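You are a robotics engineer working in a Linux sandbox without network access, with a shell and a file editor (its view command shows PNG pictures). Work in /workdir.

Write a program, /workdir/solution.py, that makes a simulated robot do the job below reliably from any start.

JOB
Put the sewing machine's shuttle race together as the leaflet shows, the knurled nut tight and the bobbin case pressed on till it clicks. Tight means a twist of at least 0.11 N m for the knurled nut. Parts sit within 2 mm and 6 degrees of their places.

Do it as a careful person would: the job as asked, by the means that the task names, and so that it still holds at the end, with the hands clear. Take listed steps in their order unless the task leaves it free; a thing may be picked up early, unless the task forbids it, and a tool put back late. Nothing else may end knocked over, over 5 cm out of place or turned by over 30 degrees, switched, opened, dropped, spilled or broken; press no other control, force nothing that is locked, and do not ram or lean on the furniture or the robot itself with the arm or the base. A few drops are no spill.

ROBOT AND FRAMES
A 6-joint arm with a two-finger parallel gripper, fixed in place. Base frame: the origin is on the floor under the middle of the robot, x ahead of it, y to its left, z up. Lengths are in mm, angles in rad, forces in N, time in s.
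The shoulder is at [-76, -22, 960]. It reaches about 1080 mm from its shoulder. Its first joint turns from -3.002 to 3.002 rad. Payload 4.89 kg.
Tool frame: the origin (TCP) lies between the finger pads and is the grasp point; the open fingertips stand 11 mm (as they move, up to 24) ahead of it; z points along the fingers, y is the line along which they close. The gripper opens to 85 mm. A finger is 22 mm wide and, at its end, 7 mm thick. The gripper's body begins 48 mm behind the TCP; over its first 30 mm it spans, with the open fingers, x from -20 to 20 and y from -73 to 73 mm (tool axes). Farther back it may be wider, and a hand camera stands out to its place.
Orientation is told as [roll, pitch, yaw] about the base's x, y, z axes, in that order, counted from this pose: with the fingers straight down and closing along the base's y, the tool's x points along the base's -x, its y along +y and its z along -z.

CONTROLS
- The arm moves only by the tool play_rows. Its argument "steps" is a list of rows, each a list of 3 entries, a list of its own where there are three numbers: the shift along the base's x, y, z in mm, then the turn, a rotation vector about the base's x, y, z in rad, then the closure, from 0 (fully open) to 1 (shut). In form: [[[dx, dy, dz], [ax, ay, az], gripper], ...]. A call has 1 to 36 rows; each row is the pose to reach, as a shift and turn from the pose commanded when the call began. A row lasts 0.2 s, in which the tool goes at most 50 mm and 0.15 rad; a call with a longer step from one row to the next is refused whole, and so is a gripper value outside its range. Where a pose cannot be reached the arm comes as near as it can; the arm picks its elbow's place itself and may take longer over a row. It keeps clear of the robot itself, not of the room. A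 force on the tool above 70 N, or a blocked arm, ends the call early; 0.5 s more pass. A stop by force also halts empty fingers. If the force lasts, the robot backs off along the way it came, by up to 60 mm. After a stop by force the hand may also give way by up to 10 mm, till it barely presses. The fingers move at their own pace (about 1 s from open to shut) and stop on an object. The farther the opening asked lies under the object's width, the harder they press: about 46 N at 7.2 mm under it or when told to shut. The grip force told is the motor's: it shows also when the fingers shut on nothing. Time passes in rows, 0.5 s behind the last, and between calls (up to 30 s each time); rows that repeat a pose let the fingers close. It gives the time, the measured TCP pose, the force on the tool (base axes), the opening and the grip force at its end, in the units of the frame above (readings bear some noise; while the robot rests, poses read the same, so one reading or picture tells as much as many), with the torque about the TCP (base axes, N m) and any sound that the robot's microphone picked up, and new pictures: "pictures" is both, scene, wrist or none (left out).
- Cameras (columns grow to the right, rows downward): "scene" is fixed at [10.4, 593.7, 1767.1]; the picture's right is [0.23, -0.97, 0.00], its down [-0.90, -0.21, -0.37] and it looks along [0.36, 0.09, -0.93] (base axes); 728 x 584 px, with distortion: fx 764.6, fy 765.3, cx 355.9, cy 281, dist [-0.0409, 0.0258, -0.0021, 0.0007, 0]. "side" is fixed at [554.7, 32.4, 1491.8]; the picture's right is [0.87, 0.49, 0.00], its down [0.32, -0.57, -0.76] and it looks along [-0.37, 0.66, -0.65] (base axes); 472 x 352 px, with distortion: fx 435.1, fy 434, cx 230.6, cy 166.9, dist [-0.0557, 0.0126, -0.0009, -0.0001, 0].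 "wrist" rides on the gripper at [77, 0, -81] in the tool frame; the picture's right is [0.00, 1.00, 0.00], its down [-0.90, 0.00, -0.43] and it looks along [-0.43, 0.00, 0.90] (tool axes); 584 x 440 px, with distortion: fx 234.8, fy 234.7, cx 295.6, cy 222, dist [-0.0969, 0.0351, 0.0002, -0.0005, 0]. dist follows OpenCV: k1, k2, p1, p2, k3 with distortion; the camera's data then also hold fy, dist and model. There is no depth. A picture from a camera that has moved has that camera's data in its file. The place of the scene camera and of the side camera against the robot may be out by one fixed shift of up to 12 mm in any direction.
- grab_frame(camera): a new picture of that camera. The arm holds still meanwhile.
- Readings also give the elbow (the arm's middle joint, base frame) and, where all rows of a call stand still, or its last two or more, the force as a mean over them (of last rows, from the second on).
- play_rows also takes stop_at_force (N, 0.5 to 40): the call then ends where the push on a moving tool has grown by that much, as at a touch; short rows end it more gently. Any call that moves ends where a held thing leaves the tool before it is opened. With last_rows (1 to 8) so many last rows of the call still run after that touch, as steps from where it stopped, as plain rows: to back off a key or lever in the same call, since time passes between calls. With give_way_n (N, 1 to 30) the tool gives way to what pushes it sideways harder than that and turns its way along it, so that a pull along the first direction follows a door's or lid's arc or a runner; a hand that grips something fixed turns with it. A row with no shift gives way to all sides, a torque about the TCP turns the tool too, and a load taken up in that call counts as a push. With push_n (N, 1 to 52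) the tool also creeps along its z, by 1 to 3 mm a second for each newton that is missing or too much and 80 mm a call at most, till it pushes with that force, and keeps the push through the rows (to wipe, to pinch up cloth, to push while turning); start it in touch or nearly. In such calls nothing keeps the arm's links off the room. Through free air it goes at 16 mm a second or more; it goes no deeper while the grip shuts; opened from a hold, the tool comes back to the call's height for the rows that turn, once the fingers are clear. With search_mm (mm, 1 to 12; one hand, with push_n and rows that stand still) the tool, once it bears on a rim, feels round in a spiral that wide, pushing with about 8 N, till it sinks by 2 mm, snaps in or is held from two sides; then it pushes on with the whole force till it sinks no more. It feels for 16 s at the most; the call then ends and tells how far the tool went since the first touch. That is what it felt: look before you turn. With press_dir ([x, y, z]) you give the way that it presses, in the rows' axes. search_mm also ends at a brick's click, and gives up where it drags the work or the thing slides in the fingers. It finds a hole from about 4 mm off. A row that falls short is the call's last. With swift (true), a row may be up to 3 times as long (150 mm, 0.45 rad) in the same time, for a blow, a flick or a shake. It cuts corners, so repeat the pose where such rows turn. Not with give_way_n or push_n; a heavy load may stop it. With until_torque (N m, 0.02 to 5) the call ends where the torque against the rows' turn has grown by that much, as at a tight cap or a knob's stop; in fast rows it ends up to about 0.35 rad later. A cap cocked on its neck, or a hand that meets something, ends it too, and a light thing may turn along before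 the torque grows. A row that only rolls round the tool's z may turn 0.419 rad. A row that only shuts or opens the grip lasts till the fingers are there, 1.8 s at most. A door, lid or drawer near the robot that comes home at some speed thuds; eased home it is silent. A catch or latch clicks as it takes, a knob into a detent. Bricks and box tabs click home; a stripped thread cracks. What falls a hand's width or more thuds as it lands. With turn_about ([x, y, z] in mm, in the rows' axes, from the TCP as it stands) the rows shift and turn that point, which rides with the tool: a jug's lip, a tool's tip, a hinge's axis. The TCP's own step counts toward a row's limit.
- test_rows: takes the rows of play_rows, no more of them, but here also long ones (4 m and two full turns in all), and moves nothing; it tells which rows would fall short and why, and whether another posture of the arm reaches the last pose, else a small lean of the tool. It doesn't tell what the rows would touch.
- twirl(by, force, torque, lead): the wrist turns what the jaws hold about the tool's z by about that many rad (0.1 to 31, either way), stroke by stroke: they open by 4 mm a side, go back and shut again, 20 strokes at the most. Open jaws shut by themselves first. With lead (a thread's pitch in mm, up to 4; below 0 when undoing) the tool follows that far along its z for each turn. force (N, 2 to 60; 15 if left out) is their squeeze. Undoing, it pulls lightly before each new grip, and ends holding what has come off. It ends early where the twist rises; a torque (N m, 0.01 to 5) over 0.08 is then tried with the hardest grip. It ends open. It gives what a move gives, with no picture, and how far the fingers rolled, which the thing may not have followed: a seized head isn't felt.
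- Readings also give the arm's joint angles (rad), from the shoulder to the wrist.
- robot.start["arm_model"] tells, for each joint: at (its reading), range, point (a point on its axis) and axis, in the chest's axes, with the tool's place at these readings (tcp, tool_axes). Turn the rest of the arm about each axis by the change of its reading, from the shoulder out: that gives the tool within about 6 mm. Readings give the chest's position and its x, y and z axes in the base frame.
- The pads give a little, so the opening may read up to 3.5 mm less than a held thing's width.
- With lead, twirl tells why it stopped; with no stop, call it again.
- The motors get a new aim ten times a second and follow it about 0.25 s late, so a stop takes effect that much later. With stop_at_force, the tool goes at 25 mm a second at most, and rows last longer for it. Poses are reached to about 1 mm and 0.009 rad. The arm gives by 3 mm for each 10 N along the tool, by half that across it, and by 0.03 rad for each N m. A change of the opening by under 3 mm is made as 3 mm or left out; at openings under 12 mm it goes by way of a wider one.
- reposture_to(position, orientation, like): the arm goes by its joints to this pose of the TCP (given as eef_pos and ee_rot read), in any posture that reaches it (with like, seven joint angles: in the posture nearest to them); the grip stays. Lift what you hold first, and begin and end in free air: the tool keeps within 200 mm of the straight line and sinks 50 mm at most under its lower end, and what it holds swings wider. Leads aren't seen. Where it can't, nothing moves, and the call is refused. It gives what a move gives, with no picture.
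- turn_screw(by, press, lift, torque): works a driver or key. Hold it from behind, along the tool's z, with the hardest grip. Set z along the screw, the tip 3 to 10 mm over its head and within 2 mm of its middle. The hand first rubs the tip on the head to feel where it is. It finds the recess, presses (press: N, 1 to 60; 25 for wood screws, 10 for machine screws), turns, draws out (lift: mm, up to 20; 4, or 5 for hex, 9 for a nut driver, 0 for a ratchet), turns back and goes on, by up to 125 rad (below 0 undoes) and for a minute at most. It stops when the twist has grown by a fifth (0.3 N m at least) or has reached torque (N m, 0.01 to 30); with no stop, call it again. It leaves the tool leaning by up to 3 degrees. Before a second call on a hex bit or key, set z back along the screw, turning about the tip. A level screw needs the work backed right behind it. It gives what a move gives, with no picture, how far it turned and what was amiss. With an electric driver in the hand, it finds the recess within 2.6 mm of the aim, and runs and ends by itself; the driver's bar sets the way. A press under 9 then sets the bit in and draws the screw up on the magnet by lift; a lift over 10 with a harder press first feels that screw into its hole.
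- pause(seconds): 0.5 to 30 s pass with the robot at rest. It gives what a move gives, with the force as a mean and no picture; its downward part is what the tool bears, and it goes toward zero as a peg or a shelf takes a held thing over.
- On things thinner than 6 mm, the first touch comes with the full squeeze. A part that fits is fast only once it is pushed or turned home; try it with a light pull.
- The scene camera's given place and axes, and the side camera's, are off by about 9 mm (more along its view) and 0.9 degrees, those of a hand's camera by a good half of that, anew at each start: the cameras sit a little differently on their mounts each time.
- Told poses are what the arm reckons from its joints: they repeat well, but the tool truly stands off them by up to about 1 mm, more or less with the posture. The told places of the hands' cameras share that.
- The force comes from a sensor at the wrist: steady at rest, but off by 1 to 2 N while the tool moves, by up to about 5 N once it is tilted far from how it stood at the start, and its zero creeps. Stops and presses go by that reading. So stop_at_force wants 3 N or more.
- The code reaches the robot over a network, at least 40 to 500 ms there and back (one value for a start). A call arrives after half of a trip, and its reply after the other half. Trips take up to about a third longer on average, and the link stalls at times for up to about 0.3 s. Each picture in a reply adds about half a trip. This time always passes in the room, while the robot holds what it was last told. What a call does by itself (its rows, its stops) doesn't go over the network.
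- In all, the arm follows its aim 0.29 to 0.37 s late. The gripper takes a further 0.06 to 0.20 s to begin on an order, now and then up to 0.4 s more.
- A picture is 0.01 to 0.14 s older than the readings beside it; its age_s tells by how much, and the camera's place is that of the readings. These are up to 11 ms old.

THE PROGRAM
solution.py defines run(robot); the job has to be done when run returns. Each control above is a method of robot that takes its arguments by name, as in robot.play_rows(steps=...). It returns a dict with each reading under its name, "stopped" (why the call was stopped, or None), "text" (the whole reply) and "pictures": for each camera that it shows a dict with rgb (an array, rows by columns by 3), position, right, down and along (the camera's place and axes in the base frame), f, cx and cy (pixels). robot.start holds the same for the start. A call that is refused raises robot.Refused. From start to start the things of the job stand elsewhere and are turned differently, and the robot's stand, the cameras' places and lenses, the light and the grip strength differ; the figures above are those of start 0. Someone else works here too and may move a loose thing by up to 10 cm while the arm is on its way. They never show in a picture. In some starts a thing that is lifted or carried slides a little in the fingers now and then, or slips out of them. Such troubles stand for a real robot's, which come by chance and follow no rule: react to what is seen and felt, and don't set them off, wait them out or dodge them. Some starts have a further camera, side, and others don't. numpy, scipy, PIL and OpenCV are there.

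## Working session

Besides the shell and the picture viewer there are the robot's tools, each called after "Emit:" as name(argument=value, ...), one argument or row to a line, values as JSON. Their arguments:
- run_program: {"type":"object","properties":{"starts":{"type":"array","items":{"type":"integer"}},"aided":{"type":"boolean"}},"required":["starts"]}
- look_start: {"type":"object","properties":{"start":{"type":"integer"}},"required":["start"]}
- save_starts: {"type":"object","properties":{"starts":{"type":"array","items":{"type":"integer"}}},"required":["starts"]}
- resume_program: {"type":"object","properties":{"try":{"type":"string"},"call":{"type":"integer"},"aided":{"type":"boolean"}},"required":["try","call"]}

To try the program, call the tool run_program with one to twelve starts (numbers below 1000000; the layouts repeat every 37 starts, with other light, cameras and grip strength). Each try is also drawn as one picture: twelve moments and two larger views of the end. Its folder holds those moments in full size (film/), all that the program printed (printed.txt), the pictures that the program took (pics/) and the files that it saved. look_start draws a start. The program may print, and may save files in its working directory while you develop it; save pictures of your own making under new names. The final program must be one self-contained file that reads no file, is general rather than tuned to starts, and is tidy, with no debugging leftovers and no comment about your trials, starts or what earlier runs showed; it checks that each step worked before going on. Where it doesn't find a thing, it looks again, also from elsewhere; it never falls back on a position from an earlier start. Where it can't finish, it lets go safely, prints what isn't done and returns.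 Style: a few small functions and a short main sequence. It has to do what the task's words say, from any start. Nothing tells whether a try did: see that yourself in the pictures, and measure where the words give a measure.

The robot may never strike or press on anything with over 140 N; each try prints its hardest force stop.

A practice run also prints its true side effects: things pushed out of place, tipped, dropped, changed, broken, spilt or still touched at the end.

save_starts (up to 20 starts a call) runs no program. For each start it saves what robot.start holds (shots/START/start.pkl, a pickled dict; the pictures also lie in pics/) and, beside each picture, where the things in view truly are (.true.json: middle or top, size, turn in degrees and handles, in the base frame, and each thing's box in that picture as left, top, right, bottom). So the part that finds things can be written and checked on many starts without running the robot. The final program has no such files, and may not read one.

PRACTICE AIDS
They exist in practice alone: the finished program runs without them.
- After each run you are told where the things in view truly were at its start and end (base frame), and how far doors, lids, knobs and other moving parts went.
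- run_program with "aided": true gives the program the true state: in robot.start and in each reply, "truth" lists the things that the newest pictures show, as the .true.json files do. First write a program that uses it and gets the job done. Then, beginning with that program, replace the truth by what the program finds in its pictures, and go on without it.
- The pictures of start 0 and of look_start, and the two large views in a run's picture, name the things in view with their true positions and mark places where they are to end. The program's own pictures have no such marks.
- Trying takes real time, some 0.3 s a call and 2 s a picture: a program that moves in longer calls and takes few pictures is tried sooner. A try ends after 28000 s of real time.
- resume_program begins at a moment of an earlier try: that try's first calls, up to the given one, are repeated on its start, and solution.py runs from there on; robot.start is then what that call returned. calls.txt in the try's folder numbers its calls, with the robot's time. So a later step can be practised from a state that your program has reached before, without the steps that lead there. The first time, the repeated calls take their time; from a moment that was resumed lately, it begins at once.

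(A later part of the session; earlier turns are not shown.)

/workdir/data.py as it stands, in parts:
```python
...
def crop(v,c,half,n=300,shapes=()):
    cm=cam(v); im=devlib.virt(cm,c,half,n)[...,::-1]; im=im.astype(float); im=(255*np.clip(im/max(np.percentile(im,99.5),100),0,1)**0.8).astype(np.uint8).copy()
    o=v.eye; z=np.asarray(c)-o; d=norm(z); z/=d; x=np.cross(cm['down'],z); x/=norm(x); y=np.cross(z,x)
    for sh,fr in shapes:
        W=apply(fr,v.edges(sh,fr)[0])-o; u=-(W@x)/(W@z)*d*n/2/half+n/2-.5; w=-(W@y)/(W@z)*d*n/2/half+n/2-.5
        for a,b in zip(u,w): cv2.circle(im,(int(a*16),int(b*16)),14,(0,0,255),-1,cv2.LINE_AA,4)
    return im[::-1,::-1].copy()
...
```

```bash
cd /workdir && sed -n 780,1206p solution.py
```

```text
        board = refine(BENCH, board, views, (8, 6, 4, 3, 2), (20, 20, 20, 0.01, 0.01, 0.05))
        race = sweep(RACE, views, [board @ pose(turn=a * DEG * Z) for a in range(-180, 180, 5)], 130, 1.5)[0][1]
        race = max((refine(RACE, guess, views, (4, 3, 2), (9, 9, 0, 0, 0, 0.1), board)
                    for guess in (board, race, race @ pose(turn=np.pi * Z))),
                   key=lambda frame: agreement(RACE, frame, views) + 0.05 * (frame[:3, 0] @ board[:3, 0]))
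        return board, race, views

    def survey(self):
        """Measures the board and the race from close by, and the first time also the hand camera's mount."""
        for yaw in (0, 0.6, -0.6, 0):
            if not self.calibrated:
                self.board = self.race = self.spot_board()
            board, race, views = self.sight_race(yaw)
            if agreement(BOARD, board, views) < 0.25:
                continue
            level = (self.board if self.calibrated else board)[2, 3]
            self.board, self.race = levelled(board, level), levelled(race, level)
            views += [self.view(self.race[:3, 3], *viewpoint)
                      for viewpoint in ((-1.4, 20, 80), (0, -20, 90, 0.5), (0, 45, 80), (1.4, 20, 80))]
            for view in views:
                view.screens += self.assembly()
            if self.calibrated:
                return self.track(views[1:])
            race, board, mount = calibrate(self.race, self.board, views)
            scores = [agreement(RACE, race, [view]) for view in views[1:]]
            if min(scores) > 0.2:
                self.race, self.board, self.arm.mount = race, board, mount
                self.arm.clarity = np.clip(np.mean(scores) / 0.53, 0.65, 1.1)
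                self.calibrated = self.surveyed = True
                return
        raise Lost("the race is nowhere to be seen")

    def track(self, views):
        """Follows the race, which stands loose on the board."""
        guesses = [self.race @ pose(turn=a * DEG * Z) for a in range(-6, 7, 2)]
        race = max((refine(RACE, guess, views, (3, 2, 1.5), (2, 2, 0, 0, 0, 0.02))
                    for guess in (self.race, sweep(RACE, views, guesses, 12, 1)[0][1])),
                   key=lambda frame: agreement(RACE, frame, views))
        self.surveyed = agreement(RACE, race, views) > 0.17
        if not self.surveyed:
            raise Trouble("the race has moved")
        self.race = race

    def scan(self, yaw):
        """Looks over the table, and notes for each loose part the places where it may be, likeliest first."""
        loose, sightings = [part for part in PARTS if part not in self.fitted], []
        stations = [(220, -50), (220, 90), (0, 90), (0, -50), (-220, -50), (-220, 90)]
        for x, y in [(220, 200), (390, 110), (390, -40)] * bool(yaw) + stations:
            view = self.view(apply(self.board, (x, y, 0)), yaw, 35, 135)
            for spot in view.spots([(BOARD, self.board), *self.assembly()], self.board[2, 3]):
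                u, v, _ = apply(inv(self.board), spot)
                if abs(u - x) < 118 and abs(v - y) < 78 and v > -120:
                    frames = [glimpse(part, view, spot - 3 * Z) for part in loose]
                    sightings += [(likeness(part, frame, [view]) * min(1, part.shape.radius / 20) ** 0.25, part, frame)
                                  for part, frame in zip(loose, frames)]
        self.places, self.leads, spare = {}, {part: [] for part in loose}, []
        for _, part, frame in sorted(sightings, key=lambda sighting: -sighting[0]):
            if any(norm(frame[:2, 3] - place[:2, 3]) < other.shape.radius + 5 for other, place in self.places.items()):
                spare.append((part, frame))
            else:
                self.places.setdefault(part, frame)
                self.leads[part].append(frame)
        for part, frame in spare:
            self.leads[part].append(frame)

    def inspect(self, part, guess, thorough):
        """Looks at a place from three sides; the part's pose if it is there."""
        middle = apply(guess, part.shape.middle)
        on_race = (np.abs(apply(inv(self.race), middle)[:2]) < (55, 35)).all()
        ground = np.append(middle[:2], self.board[2, 3] + 28 * on_race)
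        yaws = (-1.4, 0, 1.4) if self.arm.roll(self.arm.tool) > 0 else (1.4, 0, -1.4)
        views = [self.view(ground, yaw, 22, 54) for yaw in yaws]
        if on_race:
            for view in views:
                view.screens += self.assembly() + [(part.shape, guess)]
            self.track(views)
        for view in views:
            view.screens[1:] = self.assembly() + [(BOARD, self.board)]
        frame = identify(part, views, guess, ground, thorough)
        # A seated ring has few edges of its own, but it hides those of the race.
        proof = min(part.proof, agreement(RACE, self.race, views)) if on_race and part is ring else part.proof
        return frame if likeness(part, frame, views) > proof else None

    def find(self, part, afresh):
        """Looks where the part was last seen, then all over the table and the race, also from other sides."""
        if not self.surveyed:
            self.survey()
        last = [self.places[part]] if part in self.places else []
        for yaw in (0, 0.8, -0.8) if afresh else (None, 0, 0.8, -0.8):
            guesses = last
            if yaw is not None:
                self.scan(yaw)
                guesses = self.leads[part][:5 if yaw else 3] + (last if afresh or yaw else [])
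                guesses += [self.seat(part)] + [self.race @ pose(x * X) for x in (0, -40, 40)]
            self.places.pop(part, None)
            for i, guess in enumerate(guesses):
                if all(norm(guess[:2, 3] - other[:2, 3]) > 15 for other in guesses[:i]):
                    frame = self.inspect(part, guess, thorough=bool(yaw))
                    if frame is not None:
                        self.places[part] = frame
                        return frame
        raise Lost(f"the {part.name} is nowhere to be seen")


# ---------------------------------------------------------------- choosing a grip

GAPE = 11  # how much wider than a part the fingers open for it


def open_grips(bench, part, frame):
    """The grips by which the part can be taken where it lies: poses in its frame, widths and costs."""
    poses, widths, lengths = map(np.array, zip(*part.grips))
    tools, room = frame @ poses, np.full(len(poses), -1.0)
    usable = (tools[:, 2, 2] < -0.4) & bench.arm.reaches(tools) & bench.arm.reaches(pose(50 * Z) @ tools)
    for width in set(widths):
        pick = np.flatnonzero(usable & (widths == width))
        points = apply(inv(poses[pick]), part.shape.points[::2])
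        pick = pick[fingers(width + 2.6, width + GAPE).distance(points).min(1, initial=9) > 1.1]
        room[pick] = bench.clearance(tools[pick], hull(width, width + GAPE), part)
    costs = (8 * angle_between(tools[:, :3, 2], -Z) ** 2 + 20 * np.abs(tools[:, 2, 1]) ** 2
             - np.minimum(lengths, 10) - np.minimum(room, 3) + 0.1 * bench.arm.roll(tools) ** 2
             + sum(4 * (tools[:, :3, 1] @ tool[:3, 1]) ** 8 for tool in bench.balked))
    roomy = room > 1.2 + np.clip(room.max() - 2.2, 0, 1.5 * len(bench.balked))
    return poses[roomy], widths[roomy], costs[roomy]


def best_pair(bench, part, options, goals, wanted, gape, least=1.2):
    """The cheapest (grip, width, goal) with room for the hand at a goal turned much as wanted, or None."""
    poses, widths, costs = options
    tools = goals[:, None] @ poses
    costs = (costs + 8 * angle_between(tools[..., :3, 2], -Z) ** 2 + 20 * np.abs(tools[..., 2, 1]) ** 2
             + 0.3 * tools[..., :3, 0] @ bench.race[:3, 1] + norm(turn_of(goals @ inv(wanted)), axis=1)[:, None])
    usable = (tools[..., 2, 2] < -0.4) & bench.arm.reaches(tools) & bench.arm.reaches(pose(50 * Z) @ tools)
    order = np.argwhere(usable)[np.argsort(costs[usable])]
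    for start in range(0, min(len(order), 9000), 600):
        goal, grip = order[start:start + 600].T
        room = np.zeros(len(grip))
        for width in set(widths[grip]):
            same = widths[grip] == width
            room[same] = bench.clearance(tools[goal, grip][same], hull(width, width + gape), part)
        if (room > least).any():
            best = np.where(room > least, costs[goal, grip] - np.minimum(room, 2.5), np.inf).argmin()
            return poses[grip[best]], widths[grip[best]], goals[goal[best]]
    return None


def free_spot(bench, part, near):
    """A roomy place on the front of the board, to put a part down and take it anew."""
    spots = apply(bench.board, [(x, y, 0) for x in (-130, -115, 100, 115, 130, 145) for y in (-55, -40, -25, -10)])
    points = np.vstack([apply(frame, shape.points) for shape, frame in bench.things(part)])
    taken = points[np.abs(points[:, 2] - bench.board[2, 3] - 10) < 9]
    return max(spots, key=lambda spot: min(norm((taken - spot)[:, :2], axis=1).min(), part.shape.radius + 22)
               - 0.02 * norm(spot - near))


def plan(bench, part, frame):
    """A grip, its width, where to take the part, and whether that is its seat or a stop to turn it at."""
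    options = poses, widths, costs = open_grips(bench, part, frame)
    slant, seat = angle_between(poses[:, :3, 2], -Z), bench.seat(part)
    straight = (slant < 0.01) & (norm(poses[:, :2, 3], axis=1) < 0.1) if part is nut else slant < 0.3
    if not part.keyed:
        seat = seat @ pose(turn=heading(inv(seat) @ frame) * Z)
    released = part.last * Z if part is case else 0 * Z
    seats = np.array([seat @ pose(released, a * DEG * Z) for a in ([0] if part.keyed else AROUND)])
    spot = pose(free_spot(bench, part, frame[:3, 3]), turn_of(bench.board))
    set_ready = frame[2, 2] > 0.99 and norm(frame[:3, 3] - spot[:3, 3]) < 20
    for least in (1.2, 0.6, 0) if set_ready else (1.2,):
        found = best_pair(bench, part, (poses[straight], widths[straight], (costs + 8 * slant)[straight]),
                          seats, seat, 7, least)
        if found:
            return (*found, True)
    leaning = [attitudes(part.shape, [lean], range(0, 360, 30), ASKEW) for lean in (part.tipping / 2, part.tipping)]
    lying = attitudes(part.shape, [90], range(-90, 91, 15), (-115, -90, -50, 0, 50, 90, 115))
    for goals in (attitudes(part.shape, [0]), *leaning,
                  attitudes(part.shape, [90], (-75, -60, 60, 75), (-115, -90, 90, 115)),
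                  lying, pose(2 * Z) @ lying, pose(4 * Z) @ lying, attitudes(part.shape, [180])):
        found = best_pair(bench, part, options, spot @ goals, seat, GAPE)
        if found:
            return (*found, False)
    raise Lost(f"the hand cannot get at the {part.name}")


# ---------------------------------------------------------------- handling a part

def grasp(bench, part, frame, grip, width):
    """Shuts the fingers on the part, after a last look that it still lies there."""
    arm = bench.arm
    arm.open_to(width + GAPE)
    bench.travel(frame @ grip @ pose(-18 * Z))
    view = arm.look(bench.assembly())
    seen = refine(part.shape, frame, [view], (3, 2, 1.5), (0.5, 0.5, 0.2, 0.005, 0.005, 0.01))
    if agreement(part.shape, seen, [view]) < 0.8 * part.proof:
        raise Trouble(f"the {part.name} is no longer where it was")
    bench.balked.append(seen @ grip)
    if not arm.move(seen @ grip, 6, stop_at_force=6):
        raise Trouble(f"the fingers met something on their way to the {part.name}")
    arm.open_to(0)
    if not arm.holds() or abs(arm.width - width) > 2.5:
        raise Trouble(f"the fingers missed the {part.name}")
    bench.balked.clear()
    arm.look()
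    off = inv(arm.tool) @ seen @ grip
    return pose(off[:3, 3] * (1, 0, 1), turn_of(off) * Y) @ inv(grip)


def in_hand(bench, part, view):
    """Updates the part's pose in the fingers. It counts as slid only where the picture clearly says so."""
    tool, shape = bench.arm.tool, part.shape
    if not bench.arm.holds():
        raise Trouble(f"the {part.name} slipped out")

    def best(starts, reaches, slack):
        return max((refine(shape, start, [view], reaches, slack, tool) for start in starts),
                   key=lambda frame: merit(part, frame, [view]))

    spins = np.arange(-0.5, 0.51, 0.1) if part.keyed else (0,)
    kept = best([tool @ bench.held @ pose(turn=spin * Z) for spin in spins],
                (2.5, 1.5, 1.5), (0.25, 0.4, 0.5, 0.003, 0.005, 0.05))
    pivot = apply(tool, (lead(bench.arm.width) - 5) * Z)
    slid = best([turned(tool @ pose((x, 0, z)) @ inv(tool) @ kept, pivot, pitch * tool[:3, 1]) for x, z, pitch in
                 ((0, 0, 0), (2.5, 0, 0), (-2.5, 0, 0), (0, 3, 0), (0, 6, 0), (0, 0, 0.2), (0, 0, -0.2))],
                (4, 3, 2, 1.5), (1.5, 0.4, 1.5, 0.003, 0.03, 0.05))
    points = view.edges(shape, kept)[0]
    shift = norm(view.project(apply(slid, points)) - view.project(apply(kept, points)), axis=1).mean()
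    frame = slid if shift > 1.1 and merit(part, slid, [view]) > 1.7 * merit(part, kept, [view]) else kept
    if agreement(shape, frame, [view]) < 0.7 * part.proof:
        raise Trouble(f"the {part.name} has slid in the fingers")
    bench.held = inv(tool) @ frame


def hover(bench, part, goal, height):
    """Carries the part to over a goal, and looks at how it sits in the fingers."""
    bench.travel(pose(height * Z) @ goal @ inv(bench.held), part)
    view = bench.arm.look(bench.assembly())
    in_hand(bench, part, view)
    view.screens.append((part.shape, bench.arm.tool @ bench.held))
    return view


def lower(arm, goal):
    """Lowers the tool slowly toward a pose till it bears; gives how far over that pose it stopped."""
    heights = np.linspace(arm.tool[2, 3] - goal[2, 3], -4, 31)[1:]
    arm.play([pose(height * Z) @ goal for height in heights], arm.tool, stop_at_force=4)
    return arm.tool[2, 3] - goal[2, 3]


def let_go(bench, gape=GAPE):
    """Opens a little, backs away along the fingers and upward, then opens fully."""
    arm, bench.held = bench.arm, None
    if arm.holds():
        arm.open_to(arm.width + gape)
    arm.move(arm.drawn_in(pose(8 * Z) @ arm.tool @ pose(-25 * Z)), 12)
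    arm.open_to(85.3)


def set_down(bench, part, goal):
    hover(bench, part, goal, 14)
    lower(bench.arm, pose(-14 * Z) @ bench.arm.tool)
    bench.places[part] = bench.arm.tool @ bench.held
    let_go(bench)


def find_way_in(bench, part, seated):
    """Lowers the part, tries a little to each side if it catches, and at last feels round; True if it went in."""
    arm, left = bench.arm, part.entry
    arm.ease_to(pose((left + 5) * Z) @ seated, 0.5)
    for x, y in ((0, 0), (0.4, 0), (-0.4, 0), (0, 0.4), (0, -0.4), (0.8, 0.8), (-0.8, 0.8), (-0.8, -0.8), (0.8, -0.8)):
        goal = pose(bench.race[:3, :3] @ (x, y, 0)) @ seated
        arm.ease_to(pose((left + 2.5) * Z) @ goal, 0.33)
        left = lower(arm, goal)
        if left < part.last + 2.2 or not arm.holds():
            return arm.holds()
    arm.stay(5, push_n=9, search_mm=2.5)
    return arm.holds() and arm.tool[2, 3] - seated[2, 3] < part.last + 2.6


def insert(bench, part, turn):
    for _ in range(3):
        bench.track([hover(bench, part, bench.seat(part) @ turn, part.entry + 7)])
        if find_way_in(bench, part, bench.seat(part) @ turn @ inv(bench.held)):
            bench.places[part] = bench.seat(part)
            return
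    raise Trouble(f"the {part.name} does not go onto its seat")


def tighten(bench):
    """Runs the gripped nut down its thread; True if the twist rose to well over what is asked."""
    bench.held = None
    for _ in range(4):
        stopped = bench.arm.twirl(by=31, torque=0.16, lead=0.8)["stopped"]
        if stopped:
            return "rose to the torque" in stopped
    return False


def retighten(bench, frame, askew):
    """Takes hold of the nut on its stud and tightens it, or takes it off again if it went on askew."""
    held = grasp(bench, nut, frame, *plan(bench, nut, frame)[:2])
    if not askew:
        return tighten(bench)
    for _ in range(4):
        bench.arm.twirl(by=-31, torque=0.4, lead=-0.8)
        if bench.arm.holds():
            bench.held = held
            break
    return False


def clicked(arm):
    return "snap" in arm.heard or "click" in arm.heard


def touch(bench, tool):
    """Sets the shut fingertips lightly on something from above."""
    bench.arm.open_to(0)
    bench.travel(pose(8 * Z) @ tool)
    lower(bench.arm, tool)


def drag(bench, part, frame):
    """Draws a wedged part into the open under the fingertips."""
    arm, points = bench.arm, apply(frame, part.shape.points)
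    top = points[points[:, 2] > points[:, 2].max() - 0.6].mean(0)
    upper, spot = points[points[:, 2] > points[:, 2].mean()], free_spot(bench, part, top)
    way = max((pose(turn=a * DEG * Z)[:3, 0] for a in AROUND), key=lambda way: way @ unit(spot - top) + sum(
        bench.gaps(upper + step * way, part).min() for step in (2, 4, 8, 16, 24)))
    tools = np.array([arm.aimed(top + ahead * way + lead(0) * Z, -Z, roll)
                      for ahead in (-4, 0, 4, 8) for roll in np.arange(-1.6, 1.7, 0.4)])
    room = np.minimum(bench.clearance(tools, hull(0, 0), part), 2) * arm.reaches(tools)
    if room.max() < 0.5:
        raise Lost(f"the hand cannot get at the {part.name}")
    touch(bench, tools[room.argmax()])
    arm.move(pose(20 * way) @ arm.tool, 3, push_n=3)
    bench.places[part] = pose(15 * way) @ frame


def press(bench, frame):
    """Presses the case on with the shut fingertips, ever harder; True if it clicked."""
    arm = bench.arm
    touch(bench, arm.aimed(apply(frame, 17 * Z) + lead(0) * Z, -Z, 0))
    for push in (14, 24, 34, 44, 52):
        if not clicked(arm):
            arm.stay(5, push_n=push)
    arm.move(pose(20 * Z) @ arm.tool, 8)
    return clicked(arm)


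def bring(bench, part, frame):
    """Takes the part to its seat, or to the board for a better grip; True if it came fast on its seat."""
    arm = bench.arm
    grip, width, goal, home = plan(bench, part, frame)
    held = grasp(bench, part, frame, grip, width)
    if not arm.move(pose(12 * Z) @ arm.tool, 6, stop_at_force=7):
        raise Trouble(f"the {part.name} " + ("does not come up" if arm.holds() else "slipped out"))
    bench.held, arm.heard = held, ""
    if not home:
        set_down(bench, part, goal)
        return False
    insert(bench, part, pose(turn=heading(inv(bench.race) @ goal) * Z))
    fast = tighten(bench) if part is nut else clicked(arm)
    let_go(bench, 7)
    return fast


def clear_hand(bench, part):
    """Puts down what is still carried after a mishap, notes where it should lie, and opens the hand."""
    arm = bench.arm
    if bench.held is not None:
        if arm.holds():
            arm.move(arm.drawn_in(pose(20 * Z) @ arm.tool), 8, stop_at_force=7)
        if arm.holds():
            middle = apply(arm.tool @ bench.held, part.shape.middle)
            bench.travel(pose(free_spot(bench, part, middle) + 40 * Z - middle) @ arm.tool, part)
            arm.move(pose(-45 * Z) @ arm.tool, 5, stop_at_force=4)
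        bench.places[part] = arm.tool @ bench.held
    if arm.closure:
        let_go(bench)


def height_on_seat(bench, part, frame):
    """How far the part stands over its seat; endless if it is not in line with it."""
    off = inv(bench.race @ pose(part.seat)) @ frame
    aside, lean, twist = (1.3, 3.2, 3.5) if part is hook else (2.5, 8, 4.5) if part.last else (1.8, 5, 4.5)
    in_line = (norm(off[:2, 3]) < aside and angle_between(off[:3, 2], Z) < lean * DEG
               and part.keyed * abs(heading(off)) < twist * DEG)
    return abs(off[2, 3]) if in_line else np.inf


def fit(bench, part):
    """Brings one part to its seat, and tries anew from wherever a mishap leaves it."""
    fast, pressed, mishaps = False, False, 0
    for _ in range(24):
        try:
            clear_hand(bench, part)
            frame = bench.find(part, afresh=mishaps % 4 == 3)
            height = height_on_seat(bench, part, frame)
            if height < (2.8 if part is nut else 1.5) and (fast or not part.last):
                bench.fitted[part] = levelled(inv(bench.race) @ bench.places.pop(part), part.seat[2])
                return
            if part is nut and height < 7:
                fast = retighten(bench, frame, fast)
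            elif part is case and height < 3.3 and not pressed:
                fast, pressed = press(bench, frame), True
            elif not len(open_grips(bench, part, frame)[0]):
                drag(bench, part, frame)
            else:
                fast, pressed = bring(bench, part, frame), False
            mishaps = 0
        except (Trouble, bench.arm.robot.Refused) as trouble:
            print(f"Trying again: {trouble}.")
            mishaps += 1
    raise Lost(f"the {part.name} would not go on")


def run(robot):
    bench = Bench(Arm(robot))
    for part in PARTS:
        try:
            fit(bench, part)
        except (Lost, robot.Refused) as reason:
            print(f"Stopped: {reason}. Not done:", ", ".join(p.name for p in PARTS if p not in bench.fitted))
            with suppress(Trouble, robot.Refused):
                clear_hand(bench, part)
            break
    else:
        print("The shuttle race is together.")
    bench.arm.move(bench.arm.drawn_in(pose(80 * Z) @ bench.arm.tool))
```

```bash
cd /workdir && python3 - <<'E'
import glob
from PIL import Image, ImageDraw
ims=[]
for s in range(1024,1036):
    f=sorted(glob.glob(f'runs/024_start{s}/pics/*_wrist.png'))[-1]
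    im=Image.open(f).convert('RGB')
    w,h=im.size
    c=im.crop((w//2-130,h//2-120,w//2+130,h//2+100)).resize((455,385),Image.LANCZOS)
    ImageDraw.Draw(c).text((5,5),str(s),fill=(255,0,0))
    ims.append(c)
S=Image.new('RGB',(455*4,385*3))
for i,c in enumerate(ims): S.paste(c,(455*(i%4),385*(i//4)))
S.save('v/final_1024_1035.png')
E
```

```text
(no output)
```

View /workdir/v/final_1024_1035.png

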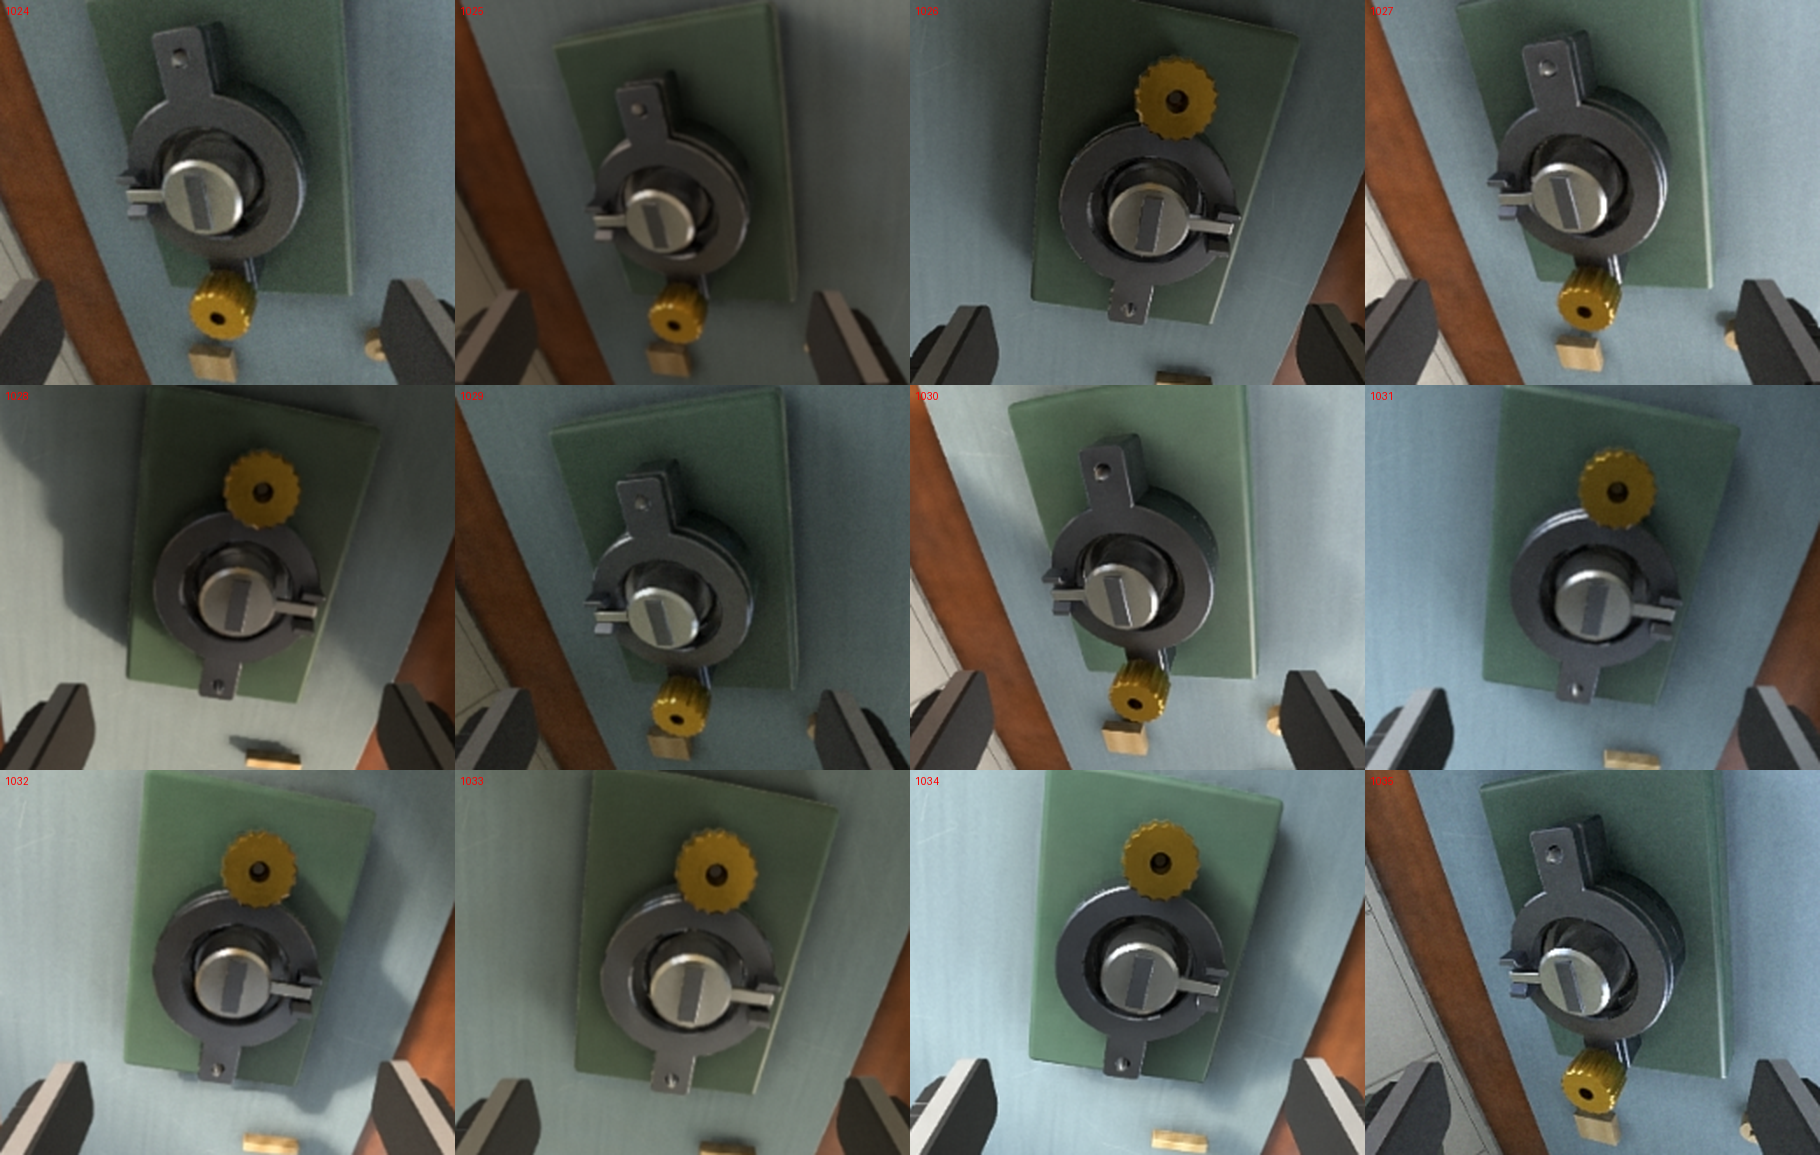

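```bash
cd /workdir && grep -n -B22 -A6 "a move was stopped" solution.py; python3 - <<'E'
import glob
from PIL import Image, ImageDraw
for s in (1026,1033,1035):
    fs=sorted(glob.glob(f'runs/024_start{s}/pics/*_wrist.png'))
    print(s,len(fs))
    n=len(fs); cols=12; rows=(n+cols-1)//cols
    S=Image.new('RGB',(166*cols,140*rows))
    for i,f in enumerate(fs):
        im=Image.open(f).convert('RGB'); w,h=im.size
        c=im.crop((w//2-130,h//2-100,w//2+130,h//2+120)).resize((166,140),Image.LANCZOS)
        ImageDraw.Draw(c).text((3,3),f.split('/')[-1][:3],fill=(255,0,0))
        S.paste(c,(166*(i%cols),140*(i//cols)))
    S.save(f'v/all_{s}.png')
E
```

```text
730-
731-    def travel(self, goal, part=None):
732-        """Goes up, across and down to a pose. A part is carried low for as long as the way allows."""
733-        arm, points = self.arm, hull(self.arm.width, self.arm.width)
734-        if part:
735-            points = np.vstack([points, apply(self.held, part.shape.points[::6])])
736-
737-        def raised(tool, level):
738-            return arm.drawn_in(pose(max(level + self.board[2, 3] - apply(tool, points)[:, 2].min(), 0) * Z) @ tool)
739-
740-        start, stops = arm.tool, []
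741-        for level in range(20 if norm(goal[:2, 3] - start[:2, 3]) < 60 else 33, 150, 6):
742-            path = arm.path(raised(start, level), raised(goal, level), 10)
743-            blocked = self.clearance(np.array(path), points, part) < 6
744-            if not blocked.any():
745-                break
746-            last = path[max(blocked.argmax() - 2, 0)]
747-            if part and norm(last[:2, 3] - start[:2, 3]) > 60:
748-                start, stops = last, stops + [path[0], last]
749-        for via in stops + [path[0], path[-1], goal]:
750-            if norm(via - arm.tool) > 2 or via is goal and norm(via - path[-1]) > 0.01:
751-                if not arm.move(via):
752:                    raise Trouble(f"the {part.name} slipped out" if part and not arm.holds() else "a move was stopped")
753-
754-    def view(self, target, yaw, ahead, height, pitch=0):
755-        """Takes a picture from over a point, with the camera turned by yaw from the robot's side."""
756-        sideways = np.cross(unit((target - self.arm.shoulder) * (1, 1, 0)), Z)
757-        tools = np.array([
758-            pose(target, lean * sideways) @ pose(turn=(turn_of(self.board)[2] + np.pi / 2 + yaw) * Z)
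1026 86
1033 89
1035 97
```

View /workdir/v/all_1026.png

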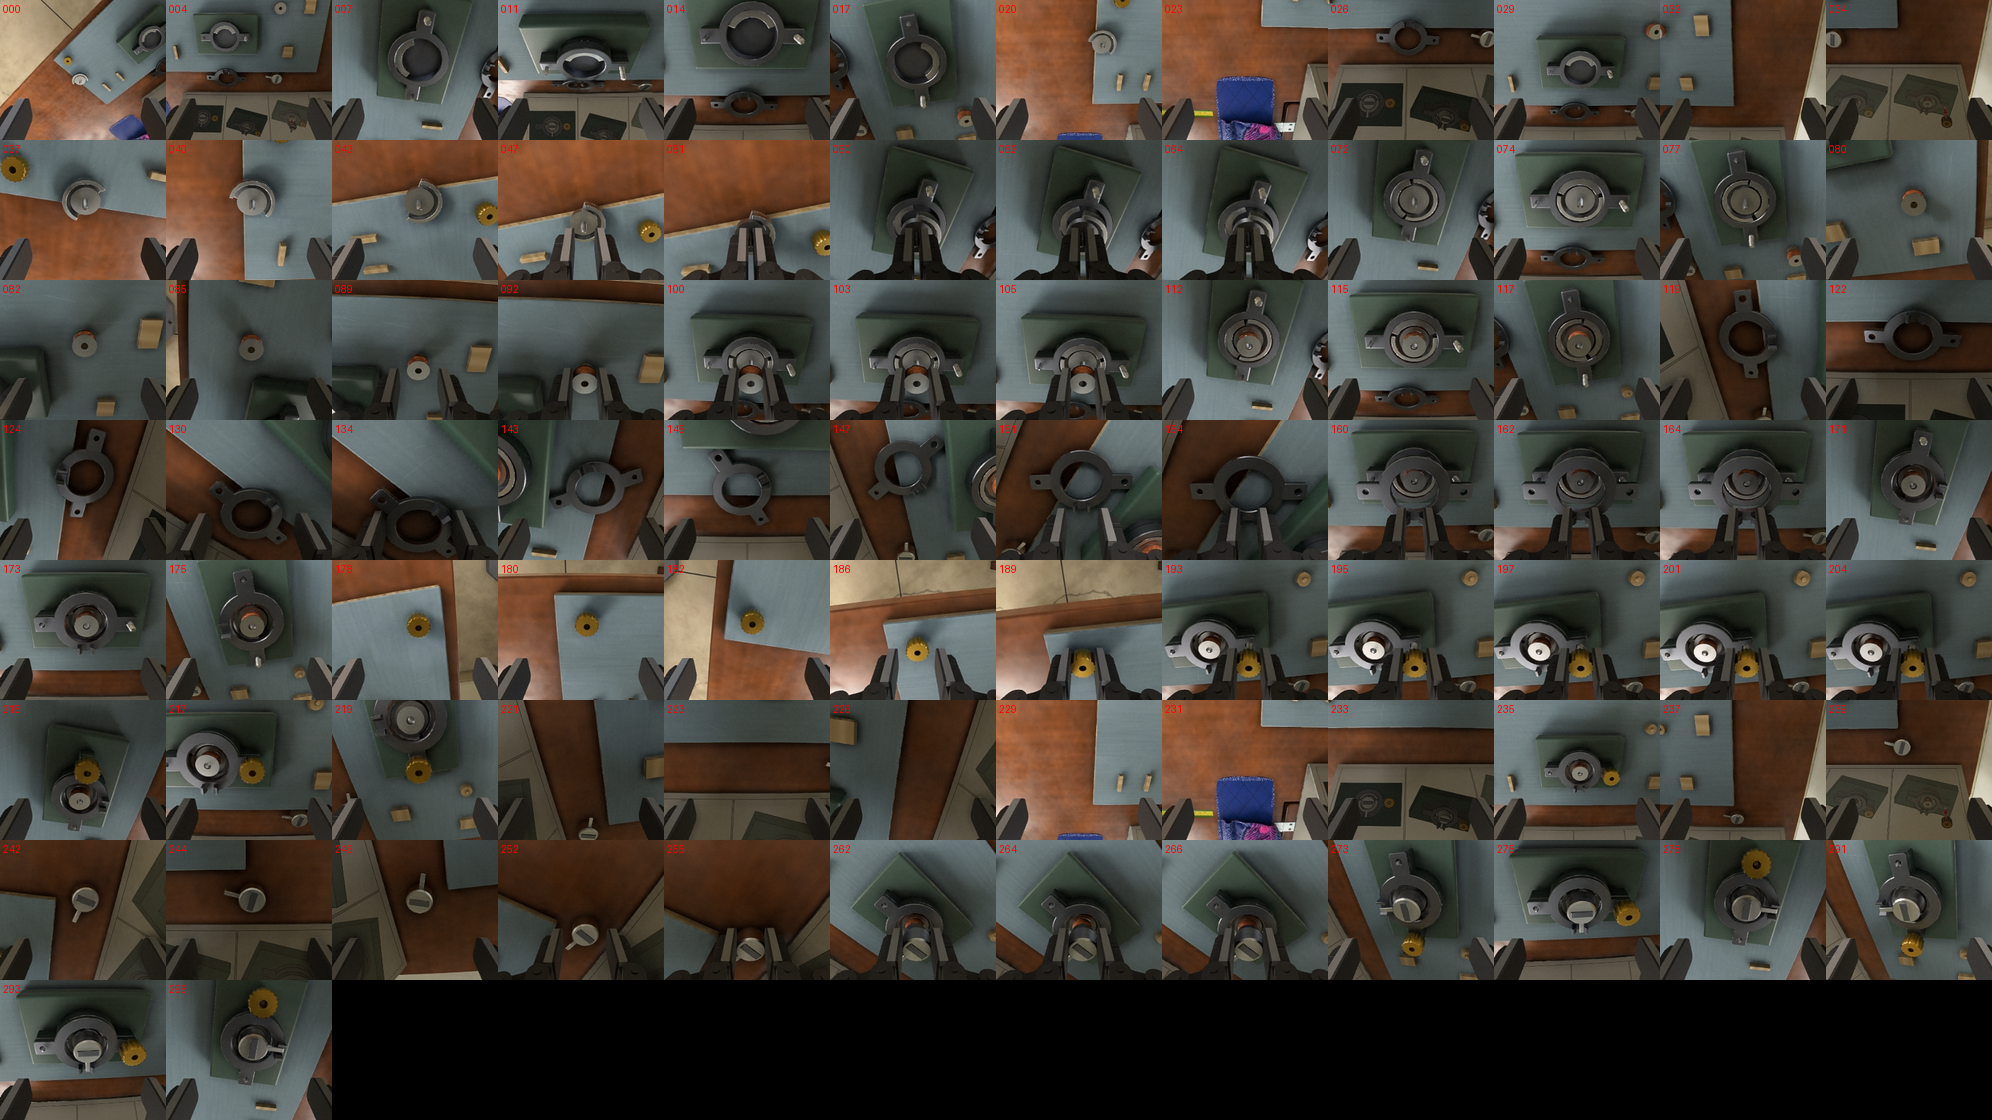

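```bash
cd /workdir && sed -n 112,140p runs/024_start1026/calls.txt; cat dev_resume.py | head -30; grep -n -A4 "def holds" solution.py; cat runs/024_start1026/pics/134_wrist.json | head -c 900
```

```text
112 299.9 s grab_frame
113 304.8 s play_rows
114 305.1 s grab_frame
115 309.9 s play_rows
116 310.2 s grab_frame
117 320.6 s play_rows
118 323.7 s play_rows
119 324.0 s grab_frame
120 326.2 s play_rows
121 328.3 s play_rows
122 328.6 s grab_frame
123 330.6 s play_rows
124 332.1 s play_rows
125 337.4 s play_rows
126 339.4 s play_rows
127 339.7 s grab_frame
128 342.7 s play_rows
129 343.0 s grab_frame
130 344.4 s play_rows
131 344.7 s grab_frame
132 351.3 s play_rows
133 353.1 s play_rows
134 355.1 s play_rows
135 357.5 s play_rows
136 362.1 s play_rows
137 362.4 s grab_frame
138 367.3 s play_rows
139 367.6 s grab_frame
140 372.3 s play_rows


_fit = fit
def fit(bench, part):
    if part in (hook, bobbin, ring):
        if not bench.calibrated:
            bench.arm.closure = 0; bench.arm.stay(3); bench.arm.move(pose(120 * Z) @ bench.arm.tool)
            bench.board = bench.race = np.array([[0.7071965331807507, 0.7070170177988137, 0.0, 484.0996652518437], [-0.7070170177988138, 0.7071965331807506, 0.0, 654.1497340568795], [0.0, 0.0, 0.9999999999999997, 766.665251223331], [0.0, 0.0, 0.0, 1.0]]); bench.arm.mount = np.array([[0.9999991402884008, 0.001216724932794515, 0.0004888792253768759, -2.627067480778498], [-0.001215198361390718, 0.9999944229343168, -0.00311085088118157, 3.842731990052716], [-0.0004926615486946644, 0.003110254121513388, 0.999995041789657, -6.366470187075677], [0.0, 0.0, 0.0, 1.0]])
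            bench.fitted = {p: pose(p.seat) for p in (hook, bobbin, ring)}; bench.calibrated = True
            bench.places[nut] = bench.race @ pose((-30, -24, 20)); trace(bench)
        return
    _fit(bench, part)
679:    def holds(self):
680-        return self.closure == 1 and self.width > 2
681-
682-    def twirl(self, **options):
683-        reply = self.read(self.robot.twirl(**options))
{"position": [470.0, 620.3, 876.1], "right": [-0.9885, 0.0617, 0.1382], "down": [0.0988, 0.9548, 0.2802], "along": [-0.1146, 0.2906, -0.95], "f": 234.8, "cx": 295.6, "cy": 222.0, "fy": 234.7, "dist": [-0.0969, 0.0351, 0.0002, -0.0005, 0], "model": "radial", "age_s": 0.072}
```

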